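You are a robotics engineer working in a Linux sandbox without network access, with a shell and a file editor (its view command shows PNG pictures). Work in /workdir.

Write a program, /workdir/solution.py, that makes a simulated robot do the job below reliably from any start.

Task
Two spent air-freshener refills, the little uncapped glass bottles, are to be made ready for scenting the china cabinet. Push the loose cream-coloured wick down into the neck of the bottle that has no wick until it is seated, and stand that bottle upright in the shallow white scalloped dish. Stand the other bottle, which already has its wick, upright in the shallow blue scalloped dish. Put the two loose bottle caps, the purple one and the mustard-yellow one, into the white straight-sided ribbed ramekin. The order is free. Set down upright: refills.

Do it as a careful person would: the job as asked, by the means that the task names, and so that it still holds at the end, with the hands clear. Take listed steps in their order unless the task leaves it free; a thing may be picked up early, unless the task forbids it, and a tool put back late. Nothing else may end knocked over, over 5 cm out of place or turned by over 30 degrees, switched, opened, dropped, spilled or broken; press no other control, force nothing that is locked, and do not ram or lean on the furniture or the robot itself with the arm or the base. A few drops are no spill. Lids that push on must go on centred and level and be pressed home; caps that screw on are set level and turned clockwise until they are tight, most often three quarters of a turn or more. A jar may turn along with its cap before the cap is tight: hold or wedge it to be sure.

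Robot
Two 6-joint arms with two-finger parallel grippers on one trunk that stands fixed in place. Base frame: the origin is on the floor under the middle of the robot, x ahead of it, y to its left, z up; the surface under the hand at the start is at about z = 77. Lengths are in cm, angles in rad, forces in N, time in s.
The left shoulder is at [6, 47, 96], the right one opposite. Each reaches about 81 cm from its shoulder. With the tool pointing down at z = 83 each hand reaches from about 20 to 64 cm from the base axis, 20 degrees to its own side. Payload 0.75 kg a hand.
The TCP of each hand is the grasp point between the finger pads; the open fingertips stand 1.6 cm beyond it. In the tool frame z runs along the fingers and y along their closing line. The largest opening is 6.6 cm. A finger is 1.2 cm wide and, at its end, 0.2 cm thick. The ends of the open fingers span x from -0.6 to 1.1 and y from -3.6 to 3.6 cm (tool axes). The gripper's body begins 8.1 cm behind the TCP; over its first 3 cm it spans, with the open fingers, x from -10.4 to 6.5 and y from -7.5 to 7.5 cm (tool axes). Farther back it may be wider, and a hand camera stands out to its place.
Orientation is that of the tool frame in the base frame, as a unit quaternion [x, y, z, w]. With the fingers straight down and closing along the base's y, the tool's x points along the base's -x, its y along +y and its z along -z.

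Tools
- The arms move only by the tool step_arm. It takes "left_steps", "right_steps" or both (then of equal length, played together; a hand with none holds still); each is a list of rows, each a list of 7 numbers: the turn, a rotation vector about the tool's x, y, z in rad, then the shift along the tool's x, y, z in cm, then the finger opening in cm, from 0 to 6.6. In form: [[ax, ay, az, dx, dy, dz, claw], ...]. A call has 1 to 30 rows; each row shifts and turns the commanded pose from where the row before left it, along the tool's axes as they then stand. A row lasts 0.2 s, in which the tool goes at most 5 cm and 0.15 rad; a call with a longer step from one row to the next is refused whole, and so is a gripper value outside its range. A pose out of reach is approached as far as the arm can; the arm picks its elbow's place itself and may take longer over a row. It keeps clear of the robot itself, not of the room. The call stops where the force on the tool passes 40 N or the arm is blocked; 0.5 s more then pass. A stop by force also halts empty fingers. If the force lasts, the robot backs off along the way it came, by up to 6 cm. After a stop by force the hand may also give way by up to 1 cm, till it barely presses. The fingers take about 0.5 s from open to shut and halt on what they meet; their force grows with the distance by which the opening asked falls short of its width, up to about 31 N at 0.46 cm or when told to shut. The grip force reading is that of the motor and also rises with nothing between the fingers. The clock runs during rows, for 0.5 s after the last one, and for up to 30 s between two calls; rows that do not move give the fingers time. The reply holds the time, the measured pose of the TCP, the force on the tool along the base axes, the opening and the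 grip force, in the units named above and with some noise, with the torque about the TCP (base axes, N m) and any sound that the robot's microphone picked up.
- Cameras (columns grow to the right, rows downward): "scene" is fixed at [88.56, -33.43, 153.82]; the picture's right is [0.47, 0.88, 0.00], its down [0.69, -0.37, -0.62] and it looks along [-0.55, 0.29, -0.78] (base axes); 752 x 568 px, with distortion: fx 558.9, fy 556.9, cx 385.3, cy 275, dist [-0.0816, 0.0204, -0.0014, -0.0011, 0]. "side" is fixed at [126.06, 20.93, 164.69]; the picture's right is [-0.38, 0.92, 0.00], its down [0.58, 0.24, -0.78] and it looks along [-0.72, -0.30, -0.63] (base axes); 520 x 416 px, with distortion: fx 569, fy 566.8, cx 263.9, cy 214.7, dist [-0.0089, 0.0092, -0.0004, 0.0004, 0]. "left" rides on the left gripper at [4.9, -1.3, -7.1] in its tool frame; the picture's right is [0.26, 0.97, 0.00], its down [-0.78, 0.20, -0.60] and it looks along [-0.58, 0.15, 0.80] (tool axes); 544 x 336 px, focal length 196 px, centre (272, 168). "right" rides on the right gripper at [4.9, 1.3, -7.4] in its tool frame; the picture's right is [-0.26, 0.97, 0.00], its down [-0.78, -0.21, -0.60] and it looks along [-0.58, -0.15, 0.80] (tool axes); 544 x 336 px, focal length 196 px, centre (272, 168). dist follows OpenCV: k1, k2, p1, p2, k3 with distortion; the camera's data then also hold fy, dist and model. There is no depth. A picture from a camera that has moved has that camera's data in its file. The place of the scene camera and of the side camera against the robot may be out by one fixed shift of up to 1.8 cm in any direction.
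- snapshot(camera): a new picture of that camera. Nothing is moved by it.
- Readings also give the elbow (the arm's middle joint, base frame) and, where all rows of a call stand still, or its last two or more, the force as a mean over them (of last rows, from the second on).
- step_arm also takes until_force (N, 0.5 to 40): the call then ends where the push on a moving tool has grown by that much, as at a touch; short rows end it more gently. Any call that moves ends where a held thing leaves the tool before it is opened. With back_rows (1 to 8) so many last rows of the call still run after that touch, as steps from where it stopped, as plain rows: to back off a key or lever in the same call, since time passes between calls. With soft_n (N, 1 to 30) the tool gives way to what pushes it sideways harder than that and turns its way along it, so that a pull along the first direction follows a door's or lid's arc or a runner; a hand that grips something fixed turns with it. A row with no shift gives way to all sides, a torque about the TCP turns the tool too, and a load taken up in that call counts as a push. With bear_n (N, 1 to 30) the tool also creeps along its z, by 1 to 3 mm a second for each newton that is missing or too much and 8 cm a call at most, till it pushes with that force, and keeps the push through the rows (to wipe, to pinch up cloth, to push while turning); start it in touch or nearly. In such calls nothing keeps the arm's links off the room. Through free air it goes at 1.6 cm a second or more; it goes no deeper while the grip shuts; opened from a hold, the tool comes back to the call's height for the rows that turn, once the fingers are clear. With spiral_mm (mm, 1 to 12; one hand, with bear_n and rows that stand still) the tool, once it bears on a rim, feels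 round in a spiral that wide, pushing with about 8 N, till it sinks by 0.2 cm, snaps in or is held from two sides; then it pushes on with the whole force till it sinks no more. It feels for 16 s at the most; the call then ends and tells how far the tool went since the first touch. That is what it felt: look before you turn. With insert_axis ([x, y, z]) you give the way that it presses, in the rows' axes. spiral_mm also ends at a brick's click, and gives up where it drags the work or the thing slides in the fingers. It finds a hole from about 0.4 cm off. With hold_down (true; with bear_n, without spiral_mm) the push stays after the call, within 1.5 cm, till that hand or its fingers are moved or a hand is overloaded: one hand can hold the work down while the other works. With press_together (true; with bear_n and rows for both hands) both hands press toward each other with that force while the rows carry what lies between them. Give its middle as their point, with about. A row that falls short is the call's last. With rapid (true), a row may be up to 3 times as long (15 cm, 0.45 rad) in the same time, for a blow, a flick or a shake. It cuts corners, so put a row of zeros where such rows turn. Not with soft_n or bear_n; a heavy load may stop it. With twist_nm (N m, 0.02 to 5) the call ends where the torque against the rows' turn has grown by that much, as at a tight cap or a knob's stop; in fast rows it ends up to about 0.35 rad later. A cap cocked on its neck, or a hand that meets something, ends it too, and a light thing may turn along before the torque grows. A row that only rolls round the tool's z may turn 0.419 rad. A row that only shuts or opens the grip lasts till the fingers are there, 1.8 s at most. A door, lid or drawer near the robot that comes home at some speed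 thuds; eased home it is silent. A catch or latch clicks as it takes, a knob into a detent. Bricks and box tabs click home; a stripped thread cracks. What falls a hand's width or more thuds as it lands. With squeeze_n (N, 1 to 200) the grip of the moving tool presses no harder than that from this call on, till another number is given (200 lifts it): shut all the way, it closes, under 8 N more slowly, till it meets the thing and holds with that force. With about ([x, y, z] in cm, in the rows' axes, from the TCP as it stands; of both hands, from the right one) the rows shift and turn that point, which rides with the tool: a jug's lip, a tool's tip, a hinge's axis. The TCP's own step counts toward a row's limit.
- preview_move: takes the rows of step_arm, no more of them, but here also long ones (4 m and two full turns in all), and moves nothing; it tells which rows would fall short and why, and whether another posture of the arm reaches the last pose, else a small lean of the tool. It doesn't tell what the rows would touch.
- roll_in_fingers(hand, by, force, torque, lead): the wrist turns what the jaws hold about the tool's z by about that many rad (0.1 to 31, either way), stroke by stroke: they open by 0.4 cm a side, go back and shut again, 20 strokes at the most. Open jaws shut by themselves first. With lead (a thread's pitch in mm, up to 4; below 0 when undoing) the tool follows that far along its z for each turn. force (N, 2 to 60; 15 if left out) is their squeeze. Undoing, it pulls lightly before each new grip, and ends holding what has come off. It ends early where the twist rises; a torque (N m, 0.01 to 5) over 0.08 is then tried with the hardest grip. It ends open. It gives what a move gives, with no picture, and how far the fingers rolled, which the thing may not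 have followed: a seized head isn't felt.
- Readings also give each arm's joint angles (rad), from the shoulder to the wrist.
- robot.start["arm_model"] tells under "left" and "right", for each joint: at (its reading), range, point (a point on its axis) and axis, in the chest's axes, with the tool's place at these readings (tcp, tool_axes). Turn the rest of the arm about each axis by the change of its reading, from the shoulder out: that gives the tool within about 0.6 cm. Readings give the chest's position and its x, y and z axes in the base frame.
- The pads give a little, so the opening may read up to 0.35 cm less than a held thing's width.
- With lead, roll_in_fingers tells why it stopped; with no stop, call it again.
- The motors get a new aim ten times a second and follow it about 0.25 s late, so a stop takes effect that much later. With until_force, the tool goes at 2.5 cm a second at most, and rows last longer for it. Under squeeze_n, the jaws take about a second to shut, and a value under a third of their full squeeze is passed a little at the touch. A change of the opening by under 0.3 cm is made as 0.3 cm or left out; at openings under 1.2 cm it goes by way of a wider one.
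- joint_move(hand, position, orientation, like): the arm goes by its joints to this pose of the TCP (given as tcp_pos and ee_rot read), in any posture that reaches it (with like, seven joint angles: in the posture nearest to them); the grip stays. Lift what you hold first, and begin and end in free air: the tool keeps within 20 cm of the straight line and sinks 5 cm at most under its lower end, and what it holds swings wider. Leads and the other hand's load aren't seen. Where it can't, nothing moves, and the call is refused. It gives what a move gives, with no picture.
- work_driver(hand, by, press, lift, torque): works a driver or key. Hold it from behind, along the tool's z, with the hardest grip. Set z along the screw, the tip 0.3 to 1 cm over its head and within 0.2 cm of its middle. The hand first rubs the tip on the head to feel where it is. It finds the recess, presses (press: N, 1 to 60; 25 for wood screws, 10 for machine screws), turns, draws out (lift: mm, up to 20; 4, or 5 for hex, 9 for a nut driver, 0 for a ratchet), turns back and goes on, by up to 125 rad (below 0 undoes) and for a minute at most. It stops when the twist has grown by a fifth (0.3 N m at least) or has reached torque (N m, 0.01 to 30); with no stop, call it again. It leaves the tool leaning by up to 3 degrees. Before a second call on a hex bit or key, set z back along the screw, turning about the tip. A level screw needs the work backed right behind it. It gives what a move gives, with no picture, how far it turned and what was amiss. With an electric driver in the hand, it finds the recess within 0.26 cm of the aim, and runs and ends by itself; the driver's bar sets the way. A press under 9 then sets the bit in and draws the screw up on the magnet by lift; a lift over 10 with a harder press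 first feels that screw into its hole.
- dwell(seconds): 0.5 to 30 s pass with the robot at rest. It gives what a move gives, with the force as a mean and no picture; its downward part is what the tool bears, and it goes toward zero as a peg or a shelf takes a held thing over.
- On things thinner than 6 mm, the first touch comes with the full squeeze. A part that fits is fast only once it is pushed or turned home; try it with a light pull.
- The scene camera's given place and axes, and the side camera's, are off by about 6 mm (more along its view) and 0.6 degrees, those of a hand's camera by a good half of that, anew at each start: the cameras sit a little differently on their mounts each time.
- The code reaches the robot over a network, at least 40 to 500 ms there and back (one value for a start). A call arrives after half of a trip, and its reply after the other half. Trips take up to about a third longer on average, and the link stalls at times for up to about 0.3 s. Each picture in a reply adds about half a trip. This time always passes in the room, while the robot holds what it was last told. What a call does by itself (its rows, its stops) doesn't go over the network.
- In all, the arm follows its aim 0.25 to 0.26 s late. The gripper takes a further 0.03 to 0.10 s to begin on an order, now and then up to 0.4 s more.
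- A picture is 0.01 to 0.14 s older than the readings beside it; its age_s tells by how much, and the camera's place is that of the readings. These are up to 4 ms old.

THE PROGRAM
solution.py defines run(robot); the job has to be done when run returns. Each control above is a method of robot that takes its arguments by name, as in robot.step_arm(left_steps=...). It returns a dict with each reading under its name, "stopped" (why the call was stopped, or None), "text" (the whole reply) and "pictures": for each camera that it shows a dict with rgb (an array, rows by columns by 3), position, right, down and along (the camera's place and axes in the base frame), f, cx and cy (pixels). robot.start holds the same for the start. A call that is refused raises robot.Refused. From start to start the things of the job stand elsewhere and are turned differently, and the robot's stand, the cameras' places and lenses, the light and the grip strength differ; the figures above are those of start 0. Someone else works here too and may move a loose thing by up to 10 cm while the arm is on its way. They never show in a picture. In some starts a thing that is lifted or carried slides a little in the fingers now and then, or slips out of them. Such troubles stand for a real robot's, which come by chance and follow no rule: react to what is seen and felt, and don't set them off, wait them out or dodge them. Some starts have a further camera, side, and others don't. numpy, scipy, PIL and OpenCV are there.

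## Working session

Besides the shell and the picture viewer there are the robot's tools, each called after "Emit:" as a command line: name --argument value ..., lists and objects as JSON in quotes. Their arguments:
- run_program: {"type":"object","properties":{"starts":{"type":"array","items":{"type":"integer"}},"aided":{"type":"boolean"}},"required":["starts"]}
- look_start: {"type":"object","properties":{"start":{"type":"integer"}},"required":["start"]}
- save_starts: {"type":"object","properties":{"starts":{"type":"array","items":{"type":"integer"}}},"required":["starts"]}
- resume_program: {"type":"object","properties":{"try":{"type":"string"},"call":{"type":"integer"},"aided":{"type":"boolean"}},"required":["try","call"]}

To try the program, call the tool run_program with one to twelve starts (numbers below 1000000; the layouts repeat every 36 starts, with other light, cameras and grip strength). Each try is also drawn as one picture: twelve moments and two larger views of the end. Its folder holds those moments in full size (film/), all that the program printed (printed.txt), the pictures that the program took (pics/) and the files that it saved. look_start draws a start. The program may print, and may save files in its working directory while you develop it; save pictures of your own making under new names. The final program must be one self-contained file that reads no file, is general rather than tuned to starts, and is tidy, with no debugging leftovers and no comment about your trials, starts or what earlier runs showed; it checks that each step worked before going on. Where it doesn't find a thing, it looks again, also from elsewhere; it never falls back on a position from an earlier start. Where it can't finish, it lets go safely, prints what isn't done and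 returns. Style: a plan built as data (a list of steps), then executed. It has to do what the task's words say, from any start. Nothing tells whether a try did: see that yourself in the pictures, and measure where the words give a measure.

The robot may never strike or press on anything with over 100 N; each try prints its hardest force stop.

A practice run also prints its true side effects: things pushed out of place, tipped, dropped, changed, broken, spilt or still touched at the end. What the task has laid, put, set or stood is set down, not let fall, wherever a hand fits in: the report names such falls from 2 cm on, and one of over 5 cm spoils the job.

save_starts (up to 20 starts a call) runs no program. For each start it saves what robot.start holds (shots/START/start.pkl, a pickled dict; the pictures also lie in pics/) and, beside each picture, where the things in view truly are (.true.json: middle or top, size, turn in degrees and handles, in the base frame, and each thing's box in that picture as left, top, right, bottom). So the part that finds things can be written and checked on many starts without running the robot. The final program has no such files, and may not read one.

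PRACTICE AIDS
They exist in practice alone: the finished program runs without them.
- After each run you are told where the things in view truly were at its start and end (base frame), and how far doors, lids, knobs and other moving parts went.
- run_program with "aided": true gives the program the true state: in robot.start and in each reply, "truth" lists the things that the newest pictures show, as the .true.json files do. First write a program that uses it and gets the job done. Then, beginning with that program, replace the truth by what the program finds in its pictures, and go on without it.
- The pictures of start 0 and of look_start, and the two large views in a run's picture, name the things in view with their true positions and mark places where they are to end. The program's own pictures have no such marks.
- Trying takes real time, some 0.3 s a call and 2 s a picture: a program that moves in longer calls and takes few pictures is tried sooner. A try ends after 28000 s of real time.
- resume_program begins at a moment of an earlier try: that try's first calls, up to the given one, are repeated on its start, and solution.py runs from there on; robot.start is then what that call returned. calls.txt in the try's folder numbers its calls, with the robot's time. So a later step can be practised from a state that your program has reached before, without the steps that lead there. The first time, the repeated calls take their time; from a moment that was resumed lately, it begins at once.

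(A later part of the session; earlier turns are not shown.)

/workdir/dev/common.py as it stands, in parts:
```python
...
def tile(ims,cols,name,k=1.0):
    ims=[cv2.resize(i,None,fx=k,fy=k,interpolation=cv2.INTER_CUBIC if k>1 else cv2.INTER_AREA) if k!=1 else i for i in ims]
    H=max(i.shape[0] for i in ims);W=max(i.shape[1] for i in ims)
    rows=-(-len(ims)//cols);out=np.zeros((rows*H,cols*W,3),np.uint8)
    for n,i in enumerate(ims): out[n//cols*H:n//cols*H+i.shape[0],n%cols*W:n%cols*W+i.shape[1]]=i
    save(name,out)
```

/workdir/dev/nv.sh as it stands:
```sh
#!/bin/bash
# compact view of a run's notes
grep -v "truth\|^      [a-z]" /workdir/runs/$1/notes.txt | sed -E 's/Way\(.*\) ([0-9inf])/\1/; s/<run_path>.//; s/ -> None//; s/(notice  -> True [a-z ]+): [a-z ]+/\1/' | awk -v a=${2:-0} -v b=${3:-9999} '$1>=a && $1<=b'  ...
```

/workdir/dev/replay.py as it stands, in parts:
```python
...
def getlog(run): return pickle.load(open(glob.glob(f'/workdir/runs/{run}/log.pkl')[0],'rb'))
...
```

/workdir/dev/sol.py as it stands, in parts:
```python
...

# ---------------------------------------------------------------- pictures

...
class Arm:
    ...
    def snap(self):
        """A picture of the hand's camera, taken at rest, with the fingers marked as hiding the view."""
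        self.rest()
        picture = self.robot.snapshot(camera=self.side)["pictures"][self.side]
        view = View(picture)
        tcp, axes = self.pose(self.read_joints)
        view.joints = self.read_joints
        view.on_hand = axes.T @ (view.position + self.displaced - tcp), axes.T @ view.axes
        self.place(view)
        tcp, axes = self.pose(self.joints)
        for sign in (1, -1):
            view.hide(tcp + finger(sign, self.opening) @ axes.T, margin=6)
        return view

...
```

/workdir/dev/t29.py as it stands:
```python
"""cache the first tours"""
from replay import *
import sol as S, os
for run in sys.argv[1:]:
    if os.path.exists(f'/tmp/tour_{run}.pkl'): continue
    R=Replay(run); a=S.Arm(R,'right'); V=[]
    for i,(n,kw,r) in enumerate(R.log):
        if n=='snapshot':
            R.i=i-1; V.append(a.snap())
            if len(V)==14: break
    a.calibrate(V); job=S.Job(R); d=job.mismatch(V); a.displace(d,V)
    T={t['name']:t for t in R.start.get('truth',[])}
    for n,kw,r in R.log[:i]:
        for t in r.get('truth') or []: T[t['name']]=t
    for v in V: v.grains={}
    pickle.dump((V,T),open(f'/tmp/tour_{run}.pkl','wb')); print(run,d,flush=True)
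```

Emit:
run_program --starts '[29,30,31,32,34,35,21,23,24]' --aided true

```text
start 29: the program ran to its end; ended at 719 s after 474 calls; force stops 0; side effects: none; picture: runs/019_start29/film.png
truly, at the start (base frame, cm): vanilla refill bottle middle [37.9, -36.6, 80.0], turned -45.0 degrees; white scent dish middle [63.9, -23.0, 78.0], turned -85.0 degrees; lavender refill bottle middle [41.0, -14.0, 80.0], turned -180.0 degrees; blue scent dish middle [28.7, 3.3, 78.0], turned -38.0 degrees; lavender refill cap middle [24.7, -11.7, 79.0], turned -83.0 degrees; ramekin middle [51.4, 1.8, 79.3], turned -66.0 degrees; vanilla refill cap middle [48.4, -34.3, 79.0], turned 103.0 degrees; lavender wick middle [41.0, -14.0, 81.5], turned -180.0 degrees; vanilla wick middle [34.0, -20.0, 77.3], turned -180.0 degrees; polish lid middle [65.0, -4.0, 80.3], turned -90.0 degrees; silver polish tub middle [65.0, -4.0, 78.8], turned -90.0 degrees; warmer switch middle [51.5, -58.1, 79.3], turned to -12.0 degrees (shut -12.0, open 12.0); polishing sponge middle [63.5, 10.0, 78.6]
truly, at the end (base frame, cm): vanilla refill bottle middle [64.4, -22.8, 80.4], turned -89.0 degrees; white scent dish middle [63.9, -23.0, 78.0], turned -85.0 degrees; lavender refill bottle middle [29.0, 3.7, 80.4], turned -157.0 degrees; blue scent dish middle [28.7, 3.3, 78.0], turned -38.0 degrees; lavender refill cap middle [52.4, 0.4, 79.8], turned -22.0 degrees; ramekin middle [51.2, 1.9, 79.3], turned -69.0 degrees; vanilla refill cap middle [49.5, 1.6, 79.8], turned 42.0 degrees; warmer switch middle [51.5, -58.1, 79.3], turned to -12.0 degrees (shut -12.0, open 12.0); serving spoon middle [51.0, 37.0, 78.1], turned -92.0 degrees; candle warmer middle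 [58.2, -58.0, 78.7], turned 180.0 degrees
truly, parts that move: warmer switch turns from -12 (shut) to 12 (open) degrees: -12 at the start, -12 to -12 on the way, -12 at the end; lamp button slides from 0 (shut) to 4 (open) mm: -0 at the start, -0 to -0 on the way, -0 at the end
Done: the purple cap into the ramekin.
Done: the yellow cap into the ramekin.
Done: the wicked bottle into the blue dish.
Done: the wick into the bare bottle.
Done: the bare bottle into the white dish.

start 30: the program ran to its end; ended at 557 s after 387 calls; force stops 0; side effects: none; picture: runs/019_start30/film.png
truly, at the start (base frame, cm): vanilla refill bottle middle [42.8, -24.8, 80.0], turned 62.0 degrees; white scent dish middle [55.4, -25.3, 78.0], turned 51.0 degrees; lavender refill bottle middle [41.0, -14.0, 80.0], turned -180.0 degrees; blue scent dish middle [30.9, -1.0, 78.0], turned 116.0 degrees; lavender refill cap middle [26.3, -17.5, 79.0], turned -177.0 degrees; ramekin middle [40.5, 12.5, 79.3], turned -84.0 degrees; vanilla refill cap middle [46.8, -36.6, 79.0], turned 42.0 degrees; lavender wick middle [41.0, -14.0, 81.5], turned -180.0 degrees; vanilla wick middle [34.0, -20.0, 77.3], turned -180.0 degrees; polish lid middle [65.0, -4.0, 80.3], turned -90.0 degrees; polishing sponge middle [63.5, 10.0, 78.6]; silver polish tub middle [65.0, -4.0, 78.8], turned -90.0 degrees; serving spoon middle [51.0, 37.0, 78.1], turned -92.0 degrees
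truly, at the end (base frame, cm): vanilla refill bottle middle [55.9, -25.3, 80.4], turned 57.0 degrees; white scent dish middle [55.4, -25.3, 78.0], turned 51.0 degrees; lavender refill bottle middle [31.3, -0.8, 80.4], turned -159.0 degrees; blue scent dish middle [30.9, -1.0, 78.0], turned 116.0 degrees; lavender refill cap middle [41.8, 13.9, 79.8], turned 161.0 degrees; ramekin middle [40.6, 12.1, 79.3], turned -85.0 degrees; vanilla refill cap middle [39.8, 11.0, 79.8], turned 32.0 degrees; warmer switch middle [51.5, -58.1, 79.3], turned to -12.0 degrees (shut -12.0, open 12.0); serving spoon middle [51.0, 37.0, 78.1], turned -92.0 degrees; vanilla wick middle [55.9, -25.3, 81.9], turned -156.0 degrees; candle warmer middle [58.2, -58.0, 78.7], turned 180.0 degrees
truly, parts that move: warmer switch turns from -12 (shut) to 12 (open) degrees: -12 at the start, -12 to -12 on the way, -12 at the end; lamp button slides from 0 (shut) to 4 (open) mm: -0 at the start, -0 to -0 on the way, -0 at the end
Done: the purple cap into the ramekin.
Done: the yellow cap into the ramekin.
Done: the wicked bottle into the blue dish.
Done: the wick into the bare bottle.
Done: the bare bottle into the white dish.

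start 31: the program ran to its end; ended at 759 s after 489 calls; force stops 0; side effects: none; picture: runs/019_start31/film.png
truly, at the start (base frame, cm): vanilla refill bottle middle [32.4, -30.7, 80.0], turned 24.0 degrees; white scent dish middle [66.2, -18.8, 78.0], turned 170.0 degrees; lavender refill bottle middle [41.0, -14.0, 80.0], turned -180.0 degrees; blue scent dish middle [27.6, 5.3, 78.0], turned 74.0 degrees; lavender refill cap middle [38.9, -6.1, 79.0], turned -43.0 degrees; ramekin middle [41.2, 12.3, 79.3], turned -109.0 degrees; vanilla refill cap middle [42.1, -28.5, 79.0], turned 27.0 degrees; lavender wick middle [41.0, -14.0, 81.5], turned -180.0 degrees; vanilla wick middle [34.0, -20.0, 77.3], turned -180.0 degrees; warmer switch middle [51.5, -58.1, 79.3], turned to -12.0 degrees (shut -12.0, open 12.0); polish lid middle [65.0, -4.0, 80.3], turned -90.0 degrees; polishing sponge middle [63.5, 10.0, 78.6]; silver polish tub middle [65.0, -4.0, 78.8], turned -90.0 degrees; candle warmer middle [58.2, -58.0, 78.7], turned 180.0 degrees
truly, at the end (base frame, cm): vanilla refill bottle middle [66.7, -18.7, 80.4], turned -42.0 degrees; white scent dish middle [66.2, -18.8, 78.0], turned 170.0 degrees; lavender refill bottle middle [27.9, 5.6, 80.4], turned -153.0 degrees; blue scent dish middle [27.6, 5.3, 78.0], turned 74.0 degrees; lavender refill cap middle [42.5, 11.0, 79.8], turned -30.0 degrees; ramekin middle [41.3, 12.4, 79.3], turned -110.0 degrees; vanilla refill cap middle [41.7, 14.5, 79.8], turned 34.0 degrees; warmer switch middle [51.5, -58.1, 79.3], turned to -12.0 degrees (shut -12.0, open 12.0); serving spoon middle [51.0, 37.0, 78.1], turned -92.0 degrees; candle warmer middle [58.2, -58.0, 78.7],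 turned 180.0 degrees
truly, parts that move: warmer switch turns from -12 (shut) to 12 (open) degrees: -12 at the start, -12 to -12 on the way, -12 at the end; lamp button slides from 0 (shut) to 4 (open) mm: -0 at the start, -0 to -0 on the way, -0 at the end
Done: the purple cap into the ramekin.
Done: the yellow cap into the ramekin.
Done: the wicked bottle into the blue dish.
Done: the wick into the bare bottle.
Done: the bare bottle into the white dish.

start 32: the program ran to its end; ended at 793 s after 483 calls; force stops 0; side effects: none; picture: runs/019_start32/film.png
truly, at the start (base frame, cm): vanilla refill bottle middle [37.4, -29.7, 80.0], turned 128.0 degrees; white scent dish middle [69.3, -20.5, 78.0], turned 169.0 degrees; lavender refill bottle middle [46.0, -14.0, 80.0], turned 180.0 degrees; blue scent dish middle [40.3, 6.9, 78.0], turned -103.0 degrees; lavender refill cap middle [30.3, 1.9, 79.0], turned -47.0 degrees; ramekin middle [56.7, 6.1, 79.3], turned 52.0 degrees; vanilla refill cap middle [65.5, -32.4, 79.0], turned 113.0 degrees; lavender wick middle [46.0, -14.0, 81.5], turned 180.0 degrees; vanilla wick middle [39.0, -20.0, 77.3], turned 180.0 degrees
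truly, at the end (base frame, cm): vanilla refill bottle middle [69.4, -20.5, 80.4], turned 157.0 degrees; white scent dish middle [69.3, -20.5, 78.0], turned 169.0 degrees; lavender refill bottle middle [40.2, 7.0, 80.4], turned 121.0 degrees; blue scent dish middle [40.3, 6.9, 78.0], turned -103.0 degrees; lavender refill cap middle [57.9, 5.3, 79.8], turned -75.0 degrees; ramekin middle [56.5, 6.2, 79.3], turned 52.0 degrees; vanilla refill cap middle [55.5, 6.3, 79.8], turned -152.0 degrees; warmer switch middle [56.5, -58.1, 79.3], turned to -12.0 degrees (shut -12.0, open 12.0); serving spoon middle [56.0, 37.0, 78.1], turned -92.0 degrees; candle warmer middle [63.2, -58.0, 78.7], turned 180.0 degrees
truly, parts that move: warmer switch turns from -12 (shut) to 12 (open) degrees: -12 at the start, -12 to -12 on the way, -12 at the end
Done: the purple cap into the ramekin.
Done: the yellow cap into the ramekin.
Done: the wicked bottle into the blue dish.
Done: the wick into the bare bottle.
Done: the bare bottle into the white dish.

start 34: the program ran to its end; ended at 613 s after 434 calls; force stops 0; side effects: none; picture: runs/019_start34/film.png
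truly, at the start (base frame, cm): vanilla refill bottle middle [37.8, -30.4, 80.0], turned 147.0 degrees; white scent dish middle [52.2, -15.3, 78.0], turned -98.0 degrees; lavender refill bottle middle [41.0, -14.0, 80.0], turned 180.0 degrees; blue scent dish middle [33.3, 2.1, 78.0], turned 80.0 degrees; lavender refill cap middle [29.4, -17.6, 79.0], turned 138.0 degrees; ramekin middle [47.6, 7.3, 79.3], turned -133.0 degrees; vanilla refill cap middle [61.0, -28.2, 79.0], turned 28.0 degrees; lavender wick middle [41.0, -14.0, 81.5], turned 180.0 degrees; vanilla wick middle [34.0, -20.0, 77.3], turned 180.0 degrees; warmer switch middle [51.5, -58.1, 79.3], turned to -12.0 degrees (shut -12.0, open 12.0); polishing sponge middle [63.5, 10.0, 78.6]; polish lid middle [65.0, -4.0, 80.3], turned -90.0 degrees; silver polish tub middle [65.0, -4.0, 78.8], turned -90.0 degrees; candle warmer middle [58.2, -58.0, 78.7], turned 180.0 degrees; serving spoon middle [51.0, 37.0, 78.1], turned -92.0 degrees; fig candle lid middle [78.0, -42.0, 84.7], turned -95.0 degrees
truly, at the end (base frame, cm): vanilla refill bottle middle [52.5, -14.7, 80.4], turned 149.0 degrees; white scent dish middle [52.2, -15.3, 78.0], turned -98.0 degrees; lavender refill bottle middle [33.6, 2.3, 80.4], turned -163.0 degrees; blue scent dish middle [33.3, 2.1, 78.0], turned 80.0 degrees; lavender refill cap middle [49.0, 8.8, 79.8], turned 78.0 degrees; ramekin middle [47.4, 7.4, 79.3], turned -133.0 degrees; vanilla refill cap middle [46.5, 6.4, 79.8], turned 25.0 degrees; warmer switch middle [51.5, -58.1, 79.3], turned to -12.0 degrees (shut -12.0, open 12.0); serving spoon middle [51.0, 37.0, 78.1], turned -92.0 degrees; candle warmer middle [58.2, -58.0, 78.7], turned 180.0 degrees
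truly, parts that move: warmer switch turns from -12 (shut) to 12 (open) degrees: -12 at the start, -12 to -12 on the way, -12 at the end; lamp button slides from 0 (shut) to 4 (open) mm: -0 at the start, -0 to -0 on the way, -0 at the end
Done: the purple cap into the ramekin.
Done: the yellow cap into the ramekin.
Done: the wicked bottle into the blue dish.
Done: the wick into the bare bottle.
Done: the bare bottle into the white dish.

start 35: the program ran to its end; ended at 890 s after 596 calls; force stops 0; side effects: none; picture: runs/019_start35/film.png
truly, at the start (base frame, cm): vanilla refill bottle middle [49.5, -39.1, 80.0], turned 55.0 degrees; white scent dish middle [63.8, -24.7, 78.0], turned 119.0 degrees; lavender refill bottle middle [41.0, -14.0, 80.0], turned 180.0 degrees; blue scent dish middle [34.5, 7.0, 78.0], turned 33.0 degrees; lavender refill cap middle [25.4, -6.1, 79.0], turned 95.0 degrees; ramekin middle [49.7, 11.9, 79.3], turned 36.0 degrees; vanilla refill cap middle [52.1, -26.4, 79.0], turned 173.0 degrees; lavender wick middle [41.0, -14.0, 81.5], turned 180.0 degrees; vanilla wick middle [34.0, -20.0, 77.3], turned 180.0 degrees; polishing sponge middle [63.5, 10.0, 78.6]; polish lid middle [65.0, -4.0, 80.3], turned -90.0 degrees; silver polish tub middle [65.0, -4.0, 78.8], turned -90.0 degrees; serving spoon middle [51.0, 37.0, 78.1], turned -92.0 degrees; warmer switch middle [51.5, -58.1, 79.3], turned to -12.0 degrees (shut -12.0, open 12.0)
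truly, at the end (base frame, cm): vanilla refill bottle middle [64.3, -24.5, 80.4], turned 22.0 degrees; white scent dish middle [63.8, -24.7, 78.0], turned 119.0 degrees; lavender refill bottle middle [34.5, 7.3, 80.4], turned 168.0 degrees; blue scent dish middle [34.5, 7.0, 78.0], turned 33.0 degrees; lavender refill cap middle [50.3, 10.4, 79.8], turned 127.0 degrees; ramekin middle [49.3, 11.7, 79.3], turned 37.0 degrees; vanilla refill cap middle [48.2, 12.1, 79.8], turned -138.0 degrees; warmer switch middle [51.5, -58.1, 79.3], turned to -12.0 degrees (shut -12.0, open 12.0); serving spoon middle [51.0, 37.0, 78.1], turned -92.0 degrees; candle warmer middle [58.2, -58.0, 78.7], turned 180.0 degrees
truly, parts that move: warmer switch turns from -12 (shut) to 12 (open) degrees: -12 at the start, -12 to -12 on the way, -12 at the end; lamp button slides from 0 (shut) to 4 (open) mm: -0 at the start, -0 to -0 on the way, -0 at the end
Done: the purple cap into the ramekin.
Done: the yellow cap into the ramekin.
Done: the wicked bottle into the blue dish.
Done: the wick into the bare bottle.
Done: the bare bottle into the white dish.

start 21: the program ran to its end; ended at 1111 s after 598 calls; force stops 0; side effects: none; picture: runs/019_start21/film.png
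truly, at the start (base frame, cm): vanilla refill bottle middle [47.2, -20.3, 80.0], turned -67.0 degrees; white scent dish middle [58.4, -19.4, 78.0], turned -162.0 degrees; lavender refill bottle middle [46.0, -14.0, 80.0], turned -180.0 degrees; blue scent dish middle [33.9, 9.7, 78.0], turned 78.0 degrees; lavender refill cap middle [31.6, -21.0, 79.0], turned 122.0 degrees; ramekin middle [57.1, 2.1, 79.3], turned 82.0 degrees; vanilla refill cap middle [70.1, -26.8, 79.0], turned -8.0 degrees; lavender wick middle [46.0, -14.0, 81.5], turned -180.0 degrees; vanilla wick middle [39.0, -20.0, 77.3], turned -180.0 degrees; polishing sponge middle [68.5, 10.0, 78.6]; polish lid middle [70.0, -4.0, 80.3], turned -90.0 degrees; silver polish tub middle [70.0, -4.0, 78.8], turned -90.0 degrees; serving spoon middle [56.0, 37.0, 78.1], turned -92.0 degrees
truly, at the end (base frame, cm): vanilla refill bottle middle [58.8, -19.2, 80.4], turned -74.0 degrees; white scent dish middle [58.3, -19.1, 78.0], turned -162.0 degrees; lavender refill bottle middle [34.5, 10.3, 80.4], turned 161.0 degrees; blue scent dish middle [33.9, 9.7, 78.0], turned 78.0 degrees; lavender refill cap middle [59.2, 2.8, 79.8], turned 70.0 degrees; ramekin middle [57.3, 1.6, 79.3], turned 82.0 degrees; vanilla refill cap middle [56.4, 0.7, 79.8], turned 44.0 degrees; warmer switch middle [56.5, -58.1, 79.3], turned to -12.0 degrees (shut -12.0, open 12.0); serving spoon middle [56.0, 37.0, 78.1], turned -92.0 degrees; lavender wick middle [34.5, 10.3, 81.9], turned 161.0 degrees; candle warmer middle [63.2, -58.0, 78.7], turned 180.0 degrees
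truly, parts that move: warmer switch turns from -12 (shut) to 12 (open) degrees: -12 at the start, -12 to -12 on the way, -12 at the end
Trouble: the bare bottle is no longer under the wick.
Done: the purple cap into the ramekin.
Done: the yellow cap into the ramekin.
Done: the wicked bottle into the blue dish.
Done: the wick into the bare bottle.
Done: the bare bottle into the white dish.

start 23: the program ran to its end; ended at 1194 s after 690 calls; force stops 0; side effects: none; picture: runs/019_start23/film.png
truly, at the start (base frame, cm): vanilla refill bottle middle [57.1, -28.4, 80.0], turned 154.0 degrees; white scent dish middle [56.9, -14.5, 78.0], turned 72.0 degrees; lavender refill bottle middle [46.0, -14.0, 80.0], turned -180.0 degrees; blue scent dish middle [36.3, -3.6, 78.0], turned -70.0 degrees; lavender refill cap middle [30.9, -20.5, 79.0], turned 110.0 degrees; ramekin middle [56.7, 8.3, 79.3], turned -17.0 degrees; vanilla refill cap middle [54.9, -38.8, 79.0], turned 31.0 degrees; lavender wick middle [46.0, -14.0, 81.5], turned -180.0 degrees; vanilla wick middle [39.0, -20.0, 77.3], turned -180.0 degrees
truly, at the end (base frame, cm): vanilla refill bottle middle [57.4, -14.3, 80.4], turned 149.0 degrees; white scent dish middle [56.9, -14.5, 78.0], turned 72.0 degrees; lavender refill bottle middle [36.6, -3.5, 80.4], turned -164.0 degrees; blue scent dish middle [36.3, -3.6, 78.0], turned -70.0 degrees; lavender refill cap middle [57.5, 7.7, 79.8], turned -138.0 degrees; ramekin middle [56.2, 8.7, 79.3], turned -13.0 degrees; vanilla refill cap middle [55.2, 9.3, 79.8], turned 92.0 degrees; warmer switch middle [56.5, -58.1, 79.3], turned to -12.0 degrees (shut -12.0, open 12.0); serving spoon middle [56.0, 37.0,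 78.1], turned -92.0 degrees
truly, parts that move: warmer switch turns from -12 (shut) to 12 (open) degrees: -12 at the start, -12 to -12 on the way, -12 at the end; lamp button slides from 0 (shut) to 4 (open) mm: -0 at the start, -0 to -0 on the way, -0 at the end
Trouble: the left hand cannot get at the purple cap.
Done: the purple cap into the ramekin.
Done: the yellow cap into the ramekin.
Done: the wicked bottle into the blue dish.
Done: the wick into the bare bottle.
Done: the bare bottle into the white dish.

start 24: the program ran to its end; ended at 769 s after 484 calls; force stops 0; side effects: none; picture: runs/019_start24/film.png
truly, at the start (base frame, cm): vanilla refill bottle middle [60.2, -35.1, 80.0], turned -126.0 degrees; white scent dish middle [65.4, -16.5, 78.0], turned 176.0 degrees; lavender refill bottle middle [51.0, -14.0, 80.0], turned 180.0 degrees; blue scent dish middle [39.6, 6.8, 78.0], turned 66.0 degrees; lavender refill cap middle [43.2, -11.3, 79.0], turned 72.0 degrees; ramekin middle [63.2, 12.0, 79.3], turned 83.0 degrees; vanilla refill cap middle [50.5, -25.1, 79.0], turned -47.0 degrees; lavender wick middle [51.0, -14.0, 81.5], turned 180.0 degrees; vanilla wick middle [44.0, -20.0, 77.3], turned 180.0 degrees; serving spoon middle [61.0, 37.0, 78.1], turned -92.0 degrees
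truly, at the end (base frame, cm): vanilla refill bottle middle [65.8, -16.4, 80.4], turned -69.0 degrees; white scent dish middle [65.4, -16.5, 78.0], turned 176.0 degrees; lavender refill bottle middle [39.8, 7.1, 80.4], turned -141.0 degrees; blue scent dish middle [39.6, 6.8, 78.0], turned 66.0 degrees; lavender refill cap middle [64.0, 11.5, 79.8], turned 90.0 degrees; ramekin middle [62.4, 12.3, 79.3], turned 87.0 degrees; vanilla refill cap middle [61.7, 12.5, 79.8], turned -34.0 degrees; warmer switch middle [61.5, -58.1, 79.3], turned to -12.0 degrees (shut -12.0, open 12.0)
truly, parts that move: warmer switch turns from -12 (shut) to 12 (open) degrees: -12 at the start, -12 to -12 on the way, -12 at the end; refill drawer slides from 0 (shut) to 280 (open) mm: 0 at the start, 0 to 0 on the way, 0 at the end; cloth drawer slides from 0 (shut) to 280 (open) mm: 0 at the start, 0 to 0 on the way, 0 at the end
Done: the purple cap into the ramekin.
Done: the yellow cap into the ramekin.
Done: the wicked bottle into the blue dish.
Done: the wick into the bare bottle.
Done: the bare bottle into the white dish.
```

```bash
cd /workdir/runs; for d in 019*; do echo == $d; grep "press_home\|TROUBLE\|wall\|slid_bottle -> b\|straighten" $d/notes.txt | cut -c1-170; grep -c " dab " $d/notes.txt; done; cd ../dev; ./nv.sh 019_start23 45 220 200 | grep -v " grip "
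```

```text
== 019_start21
267 dab TROUBLE the bare bottle is no longer under the wick
267 thread TROUBLE the bare bottle is no longer under the wick
457 straighten  -> None true wick [47.0, -20.5, 81.4] t4 bottle [47.1, -20.5, 80.0] t0
479 straighten  -> None true wick [47.3, -20.5, 81.5] t0 bottle [47.3, -20.5, 80.0] t0
502 press_home  -> None seated True true wick [47.3, -20.5, 81.5] t0 bottle [47.3, -20.5, 80.0] t0
598 wall 1436 from 3721
4
== 019_start23
108 carry TROUBLE the left hand cannot get at the purple cap
595 press_home  -> None seated True true wick [57.1, -28.4, 81.5] t0 bottle [57.1, -28.4, 80.0] t0
690 wall 1602 from 3741
5
== 019_start24
388 press_home  -> None seated True true wick [60.2, -35.1, 81.5] t0 bottle [60.2, -35.1, 80.0] t0
484 wall 1037 from 3740
2
== 019_start29
378 press_home  -> None seated True true wick [50.5, -32.5, 81.5] t0 bottle [50.5, -32.5, 80.0] t0
474 wall 1112 from 3741
1
== 019_start30
291 press_home  -> None seated True true wick [42.8, -24.8, 81.5] t0 bottle [42.8, -24.8, 80.0] t0
387 wall 801 from 3742
2
== 019_start31
393 press_home  -> None seated True true wick [46.4, -22.2, 81.5] t0 bottle [46.4, -22.2, 80.0] t0
489 wall 1166 from 3764
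2
== 019_start32
383 press_home  -> None seated True true wick [37.4, -29.7, 81.5] t0 bottle [37.4, -29.7, 80.0] t0
483 wall 1058 from 3719
2
== 019_start34
338 press_home  -> None seated True true wick [47.7, -26.1, 81.5] t0 bottle [47.7, -26.1, 80.0] t0
434 wall 980 from 3721
2
== 019_start35
453 straighten  -> None true wick [49.6, -39.1, 81.4] t1 bottle [49.5, -39.1, 80.0] t0
475 straighten  -> None true wick [49.7, -39.1, 81.4] t0 bottle [49.6, -39.2, 80.0] t0
500 press_home  -> None seated True true wick [49.6, -39.2, 81.5] t0 bottle [49.6, -39.2, 80.0] t0
596 wall 1204 from 3721
5
49 calibrate  [ 0.    0.22 -0.09 -3.21 -3.37  0.35] [-0.29  0.41 -0.35]
49 displace [0. 0. 0.]  
49 survey right unseen set()
49 best_way purple cap ramekin -> 5.13 left 1.0
49 best_way purple cap purple cap[28.  2. 77.] sc 0.92 -> 0.32 right 0.15
49 best_way purple cap ramekin purple cap[28.  2. 77.] sc 0.92 -> 4.05 left 0.85
98 calibrate  [ 0.    0.37 -0.06  2.44  0.59  0.86] [-0.32  0.04  0.38]
98 displace [ 1.33 -1.82  0.06]  
102 notice  -> True purple cap[ 32.76 -21.6   77.27] sc 0.93
108 notice  -> True purple cap[ 37.05 -23.89  77.27] sc 0.96
108 carry TROUBLE the left hand cannot get at the purple cap
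108 MAKE SAFE Trouble: the left hand cannot get at the purple cap
161 survey right unseen set()
161 best_way purple cap ramekin -> inf None None
161 best_way purple cap purple cap[28.  2. 77.] sc 0.90 -> 0.27 right 0.15
161 best_way purple cap ramekin purple cap[28.  2. 77.] sc 0.90 -> 2.77 left 0.55
165 notice  -> True purple cap[ 36.79 -23.67  77.22] sc 0.87
174 lower False r 39 left 0.02 xy [ 0.03 -0.04] Fz 6.6 short -1 -5 -1 9 2
177 take  purple cap op 2.40 foot [0.43 0.   3.25] tilt 0.15 q [0.64 0.28 2.05 0.   0.66 0.01]
192 lower True r 54 left 1.78 xy [-0.05  0.2 ] Fz 11.2 short -5 -15 -29 -19 9 -2 0 2 6 4 19 60
196 let_go  
200 notice  -> True purple cap[27.98  2.35 77.  ] sc 0.88
200 carry  purple cap right 0.15 purple cap[28.  2. 77.] sc 0.90
200 best_way purple cap ramekin -> 2.77 left 0.55
206 notice  -> True purple cap[27.37  1.39 77.  ] sc 0.93
215 lower False r 48 left -0.09 xy [0.13 0.08] Fz 5.8 short 10 -0 -2 -1 -9
218 take  purple cap op 2.38 foot [ 1.31 -0.    2.78] tilt 0.55 q [-0.95  0.52  1.77 -0.76  0.73  1.64]
```

```bash
cd /workdir/dev; grep -n "" /workdir/runs/019_start21/notes.txt | grep -v " grip \|best_way" | sed -E 's/^[0-9]+://' | awk '$1>=195 && $1<=480' | grep -v "truth" | cut -c1-230
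```

```text
202 lower True r 43 left 1.23 xy [-0.   -0.08] Fz 13.5 short -15 -18 -18 -20 -12 -14 -12 -22 -26 -25 -17 10 38
207 take  -> None wick op 0.48 foot [ 3.6  -0.22  3.63] tilt 1.05 q [ 0.82  0.75  1.4  -0.34  1.41 -0.6 ]
210 notice  -> True bare bottle: bottle[ 47.68 -21.92  77.11] sc 1.17
216 wick_slide  -> 0.30 
216 aim  -> [ 0.85  0.45  2.1  -1.8   0.78  2.46] bottle[ 47.85 -21.83  77.09] sc 0.74
232 lower True r 48 left 0.90 xy [-0.13  0.06] Fz 9.2 short -5 -11 -23 -12 -23 -18 -17 -17 -8 -10 5 15
234 dab  -> True [-0.38  0.2   0.  ] MISS -0.39 0.17 offset 0.00 0.00 model -0.16 0.01 z -0.64 bottle [ 47.85 -21.83  77.09] true wick [47.1, -20.2, 86.7] t1 bottle [47.2, -20.3, 80.1] t0
249 lower True r 48 left 1.23 xy [-0.18  0.05] Fz 8.9 short -5 -9 -11 -13 -14 -12 -14 -6 7 19
251 dab  -> True [-0.38  0.18  0.  ] MISS -0.39 0.16 offset 0.07 0.00 model -0.15 -0.02 z -0.33 bottle [ 47.85 -21.83  77.09] true wick [47.1, -20.3, 86.7] t1 bottle [47.2, -20.3, 80.1] t0
265 lower True r 48 left 1.43 xy [-0.09  0.  ] Fz 8.1 short -21 -11 -13 -22 -16 -16 -5 9 23
267 dab TROUBLE the bare bottle is no longer under the wick
267 thread TROUBLE the bare bottle is no longer under the wick
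267 MAKE SAFE <run_path>.Trouble: the bare bottle is no longer under the wick
286 lower True r 43 left 1.21 xy [-0.03  0.1 ] Fz 16.0 short -6 -5 -17 -12 -15 -20 -24 -22 -5 -13 -14 5 42
290 let_go  -> None 
342 survey right -> None unseen set()
346 notice  -> True wick: wick[ 39.39 -25.29  77.48][0.02 1.   0.  ] sc 1.00
363 lower True r 43 left 1.28 xy [ 0.01 -0.11] Fz 12.6 short -13 -6 -18 -16 -21 -15 -13 -13 -16 -9 -12 15 43
368 take  -> None wick op 0.48 foot [ 3.58 -0.2   3.61] tilt 1.05 q [ 0.82  0.74  1.42 -0.34  1.4  -0.59]
371 notice  -> True bare bottle: bottle[ 47.69 -21.9   77.14] sc 1.17
377 wick_slide  -> 0.36 
377 aim  -> [ 0.85  0.45  2.1  -1.81  0.78  2.47] bottle[ 47.86 -21.8   77.09] sc 0.75
398 lower False r 48 left -0.05 xy [-0.15 -0.01] Fz 5.3 short -7 -11 -21 -15 -11 -4 -6 -2 -7 -9 -13 -17 -12 -5 -7 -16 -5
400 dab  -> False [-0.19 -0.06  0.  ] MISS -0.19 -0.08 offset 0.00 0.00 model -0.18 -0.05 z -1.31 bottle [ 47.86 -21.8   77.09] true wick [47.2, -20.3, 86.1] t1 bottle [47.2, -20.3, 80.0] t0
407 lower False r 48 left -0.25 xy [-0.31 -0.12] Fz 5.0 short -18 -13 -7 -7 -11 -15 -25
409 thread  -> None true wick [47.2, -20.4, 81.4] t4 bottle [47.2, -20.3, 80.0] t0
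412 notice  -> True bare bottle: bottle[ 47.72 -21.86  77.09] sc 1.14 proud
426 lower True r 49 left 1.33 xy [0.05 0.06] Fz 9.0 short -4 0 -10 1 -6 -4 1 -20 -11 -1 24 50
435 press  -> False true wick [47.1, -20.3, 81.4] t8 bottle [47.2, -20.3, 80.0] t0
438 notice  -> True bare bottle: bottle[ 47.63 -21.85  77.09] sc 1.00 proud
448 lower False r 49 left 0.02 xy [-0.08  0.13] Fz 5.6 short -4 -2 -0 -9 -8 -2 -6 4 2
454 lower False r 49 left 0.01 xy [-0.11  0.13] Fz 5.8 short -8 8 1
457 straighten  -> None true wick [47.0, -20.5, 81.4] t4 bottle [47.1, -20.5, 80.0] t0
460 notice  -> True bare bottle: bottle[ 47.69 -21.98  77.09] sc 1.01 proud
470 lower False r 49 left 0.05 xy [ 0.01 -0.04] Fz 5.7 short -4 1 -9 -8 -2 -8 0 -6 5
476 lower False r 49 left -0.10 xy [ 0.08 -0.05] Fz 4.9 short -17 -2 -10
477   !! step_arm ['heard: snap']
479 straighten  -> None true wick [47.3, -20.5, 81.5] t0 bottle [47.3, -20.5, 80.0] t0
```

```bash
cd /workdir/dev; cat > t36.py <<'EOF'
from replay import *
import sol as S, cv2
run=sys.argv[1]; lo,hi=int(sys.argv[2]),int(sys.argv[3])
st,log=getlog(run); ims=[]
for c in range(lo,min(hi,len(log))):
    if log[c][0]=='snapshot':
        im=np.ascontiguousarray(list(log[c][2]['pictures'].values())[0]['rgb'][::-1,::-1])
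        im=cv2.resize(im[110:300,170:390],None,fx=2.4,fy=2.4,interpolation=cv2.INTER_CUBIC); cv2.putText(im,str(c),(3,20),0,.7,(0,255,0),2); ims.append(im)
tile(ims[:12],3 if len(ims)<10 else 4,'c.png',1.0)
EOF
python t36.py 019_start21 211 268; grep "truth" /workdir/runs/019_start21/notes.txt | awk '$1>=205 && $1<=300' | cut -c1-100
```

```text
207       truth vanilla wick [39.1, -20.0, 78.6] 90
208       truth vanilla wick [44.7, -20.3, 89.7] 34
211       truth vanilla wick [43.9, -23.8, 89.0] 1
214       truth vanilla wick [44.0, -16.7, 89.1] 1
217       truth vanilla wick [47.8, -20.2, 89.5] 1
218       truth vanilla wick [47.1, -20.3, 88.6] 0
223       truth vanilla wick [47.0, -20.3, 88.0] 1
225       truth vanilla wick [47.0, -20.4, 87.7] 1
233       truth vanilla wick [47.1, -20.2, 86.8] 1
235       truth vanilla wick [47.1, -20.1, 88.2] 1
236       truth vanilla wick [48.1, -20.3, 89.3] 1
237       truth vanilla wick [47.2, -20.2, 88.4] 0
250       truth vanilla wick [47.1, -20.3, 86.8] 1
252       truth vanilla wick [47.2, -20.1, 88.0] 1
253       truth vanilla wick [48.3, -20.4, 89.2] 1
254       truth vanilla wick [47.5, -20.5, 88.0] 0
268       truth vanilla wick [47.5, -20.3, 89.1] 0
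270       truth vanilla wick [39.9, -20.2, 82.8] 81
271       truth vanilla wick [38.9, -20.3, 82.1] 90
274       truth vanilla wick [38.9, -20.2, 81.6] 90
275       truth vanilla wick [38.9, -20.2, 81.2] 90
276       truth vanilla wick [38.9, -20.2, 80.7] 90
277       truth vanilla wick [38.9, -20.2, 80.4] 90
278       truth vanilla wick [38.9, -20.2, 80.0] 90
279       truth vanilla wick [38.9, -20.3, 79.5] 90
280       truth vanilla wick [38.8, -20.3, 79.1] 91
281       truth vanilla wick [38.8, -20.3, 78.7] 91
283       truth vanilla wick [38.9, -20.2, 78.0] 90
284       truth vanilla wick [38.9, -20.2, 77.6] 90
```

View /workdir/view/c.png

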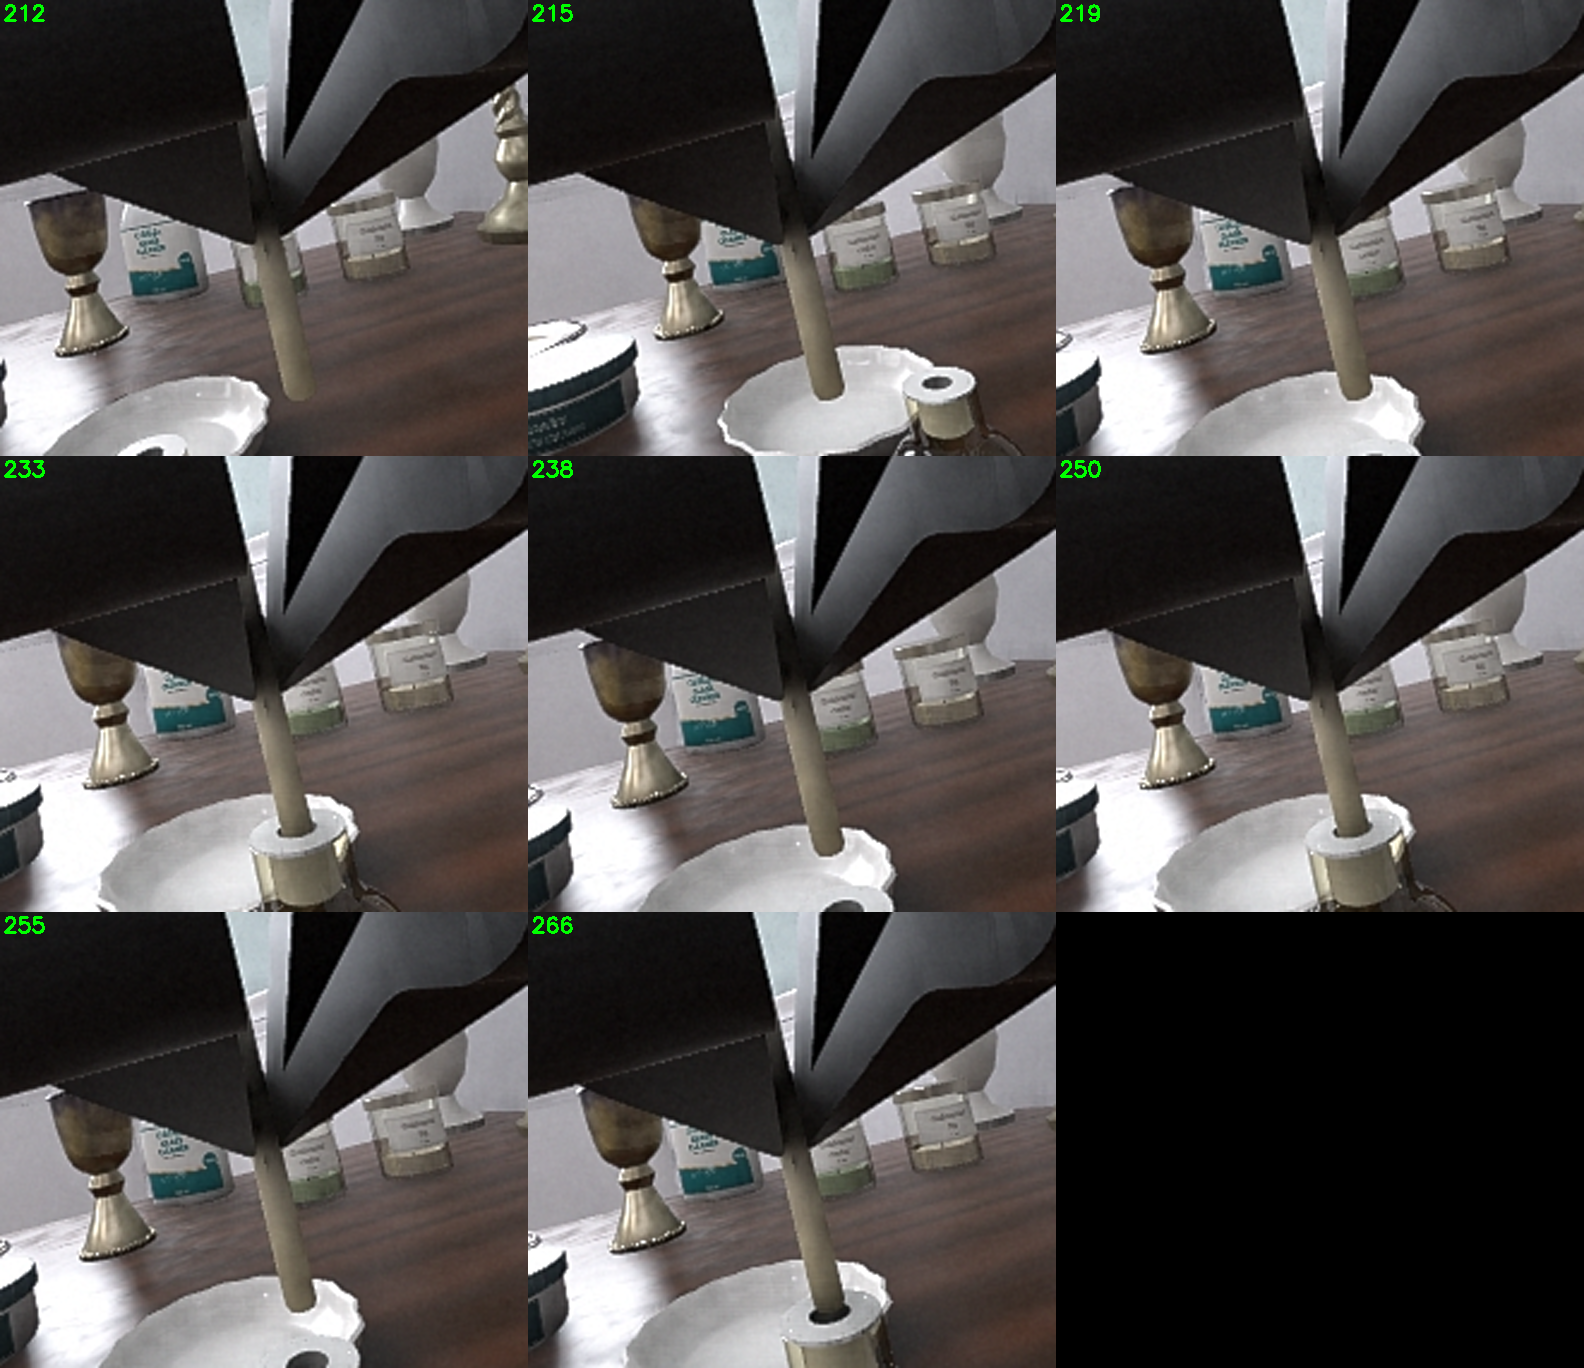

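```bash
cd /workdir/runs; for d in 014* 018* 019*; do echo -n "$d "; grep " aim " $d/notes.txt | head -1 | sed -E 's/^[0-9]+ aim  -> //' | tr '\n' ' '; echo "dabs $(grep -c ' dab ' $d/notes.txt) str $(grep -c ' straighten ' $d/notes.txt)"; done; cd ../dev; rm -f /tmp/tour_01[0-3]*; (python t29.py 019_start21 019_start23 019_start24 019_start29 019_start30 018_start19 018_start22 >/dev/null &); python t29.py 019_start31 019_start32 019_start34 019_start35 018_start26 018_start27 018_start28 > /dev/null; sleep 15; ls /tmp/tour_*
```

```text
014_start13 [ 0.5   0.47  2.08 -1.81  0.78  2.47] bottle[ 54.26 -36.98  77.25] sc 0.98 dabs 2 str 0
014_start15 [ 0.54  0.49  2.04 -1.61  0.89  2.42] bottle[ 52.99 -38.36  77.22] sc 0.97 dabs 11 str 0
014_start16 [ 0.31  0.58  1.82  1.7   0.72 -2.26] bottle[ 52.92 -17.36  77.76] sc 0.99 dabs 2 str 0
014_start17 [-0.08  0.37  2.31  1.65  0.94 -2.6 ] bottle[ 44.06 -32.81  76.92] sc 0.87 dabs 1 str 0
014_start18 [ 0.1   0.38  2.28  1.65  0.93 -2.57] bottle[ 42.01 -26.13  77.27] sc 0.92 dabs 2 str 0
014_start8 [ 0.81  0.64  1.75 -1.69  0.72  2.24] bottle[ 54.26 -16.68  76.66] sc 0.84 dabs 2 str 0
018_start19 [ 0.67  0.48  2.07 -1.61  0.89  2.44] bottle[ 50.89 -32.69  77.06] sc 0.98 dabs 2 str 0
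018_start21 dabs 0 str 0
018_start22 [ 0.78  0.47  2.07 -1.61  0.89  2.43] bottle[ 49.07 -27.79  77.05] sc 0.98 dabs 2 str 0
018_start23 [ 0.58  0.59  1.83 -1.7   0.72  2.27] bottle[ 58.54 -29.46  76.91] sc 0.98 dabs 5 str 0
018_start24 [ 0.46  0.6   1.83 -1.72  0.72  2.3 ] bottle[ 60.24 -35.65  76.92] sc 0.99 dabs 3 str 0
018_start26 [-0.01  0.34  2.34  1.64  0.94 -2.61] bottle[ 41.92 -29.89  76.94] sc 0.91 dabs 1 str 0
018_start27 [-0.11  0.63  1.78  1.71  0.72 -2.27] bottle[ 61.9  -38.71  77.15] sc 0.92 dabs 2 str 0
018_start28 [ 0.15  0.42  2.2   1.65  0.91 -2.54] bottle[ 43.4  -24.36  77.1 ] sc 0.92 dabs 2 str 0
019_start21 [ 0.85  0.45  2.1  -1.8   0.78  2.46] bottle[ 47.85 -21.83  77.09] sc 0.74 dabs 4 str 2
019_start23 [ 0.57  0.59  1.83 -1.7   0.71  2.27] bottle[ 58.46 -29.49  77.01] sc 0.97 dabs 5 str 0
019_start24 [-0.05  0.6   1.82  1.71  0.72 -2.29] bottle[ 60.34 -35.45  76.95] sc 0.87 dabs 2 str 0
019_start29 [-0.04  0.48  2.06  1.61  0.89 -2.42] bottle[ 51.05 -32.32  77.14] sc 0.92 dabs 1 str 0
019_start30 [ 0.12  0.4   2.22  1.64  0.91 -2.53] bottle[ 43.64 -25.35  77.08] sc 0.95 dabs 2 str 0
019_start31 [ 0.91  0.47  2.07 -1.61  0.89  2.43] bottle[ 46.44 -22.47  77.02] sc 0.98 dabs 2 str 0
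019_start32 [ 0.    0.3   2.45  1.64  0.97 -2.69] bottle[ 37.78 -29.13  76.77] sc 0.95 dabs 2 str 0
019_start34 [ 0.85  0.46  2.08 -1.62  0.89  2.44] bottle[ 47.45 -25.28  77.19] sc 0.98 dabs 2 str 0
019_start35 [-0.2   0.42  2.17  1.63  0.91 -2.49] bottle[ 49.72 -38.27  77.19] sc 0.94 dabs 5 str 2
/tmp/tour_014_start13.pkl
/tmp/tour_014_start15.pkl
/tmp/tour_014_start16.pkl
/tmp/tour_014_start17.pkl
/tmp/tour_014_start18.pkl
/tmp/tour_014_start8.pkl
/tmp/tour_018_start19.pkl
/tmp/tour_018_start22.pkl
/tmp/tour_018_start26.pkl
/tmp/tour_018_start27.pkl
/tmp/tour_018_start28.pkl
/tmp/tour_019_start21.pkl
/tmp/tour_019_start23.pkl
/tmp/tour_019_start24.pkl
/tmp/tour_019_start29.pkl
/tmp/tour_019_start30.pkl
/tmp/tour_019_start31.pkl
/tmp/tour_019_start32.pkl
/tmp/tour_019_start34.pkl
/tmp/tour_019_start35.pkl
```

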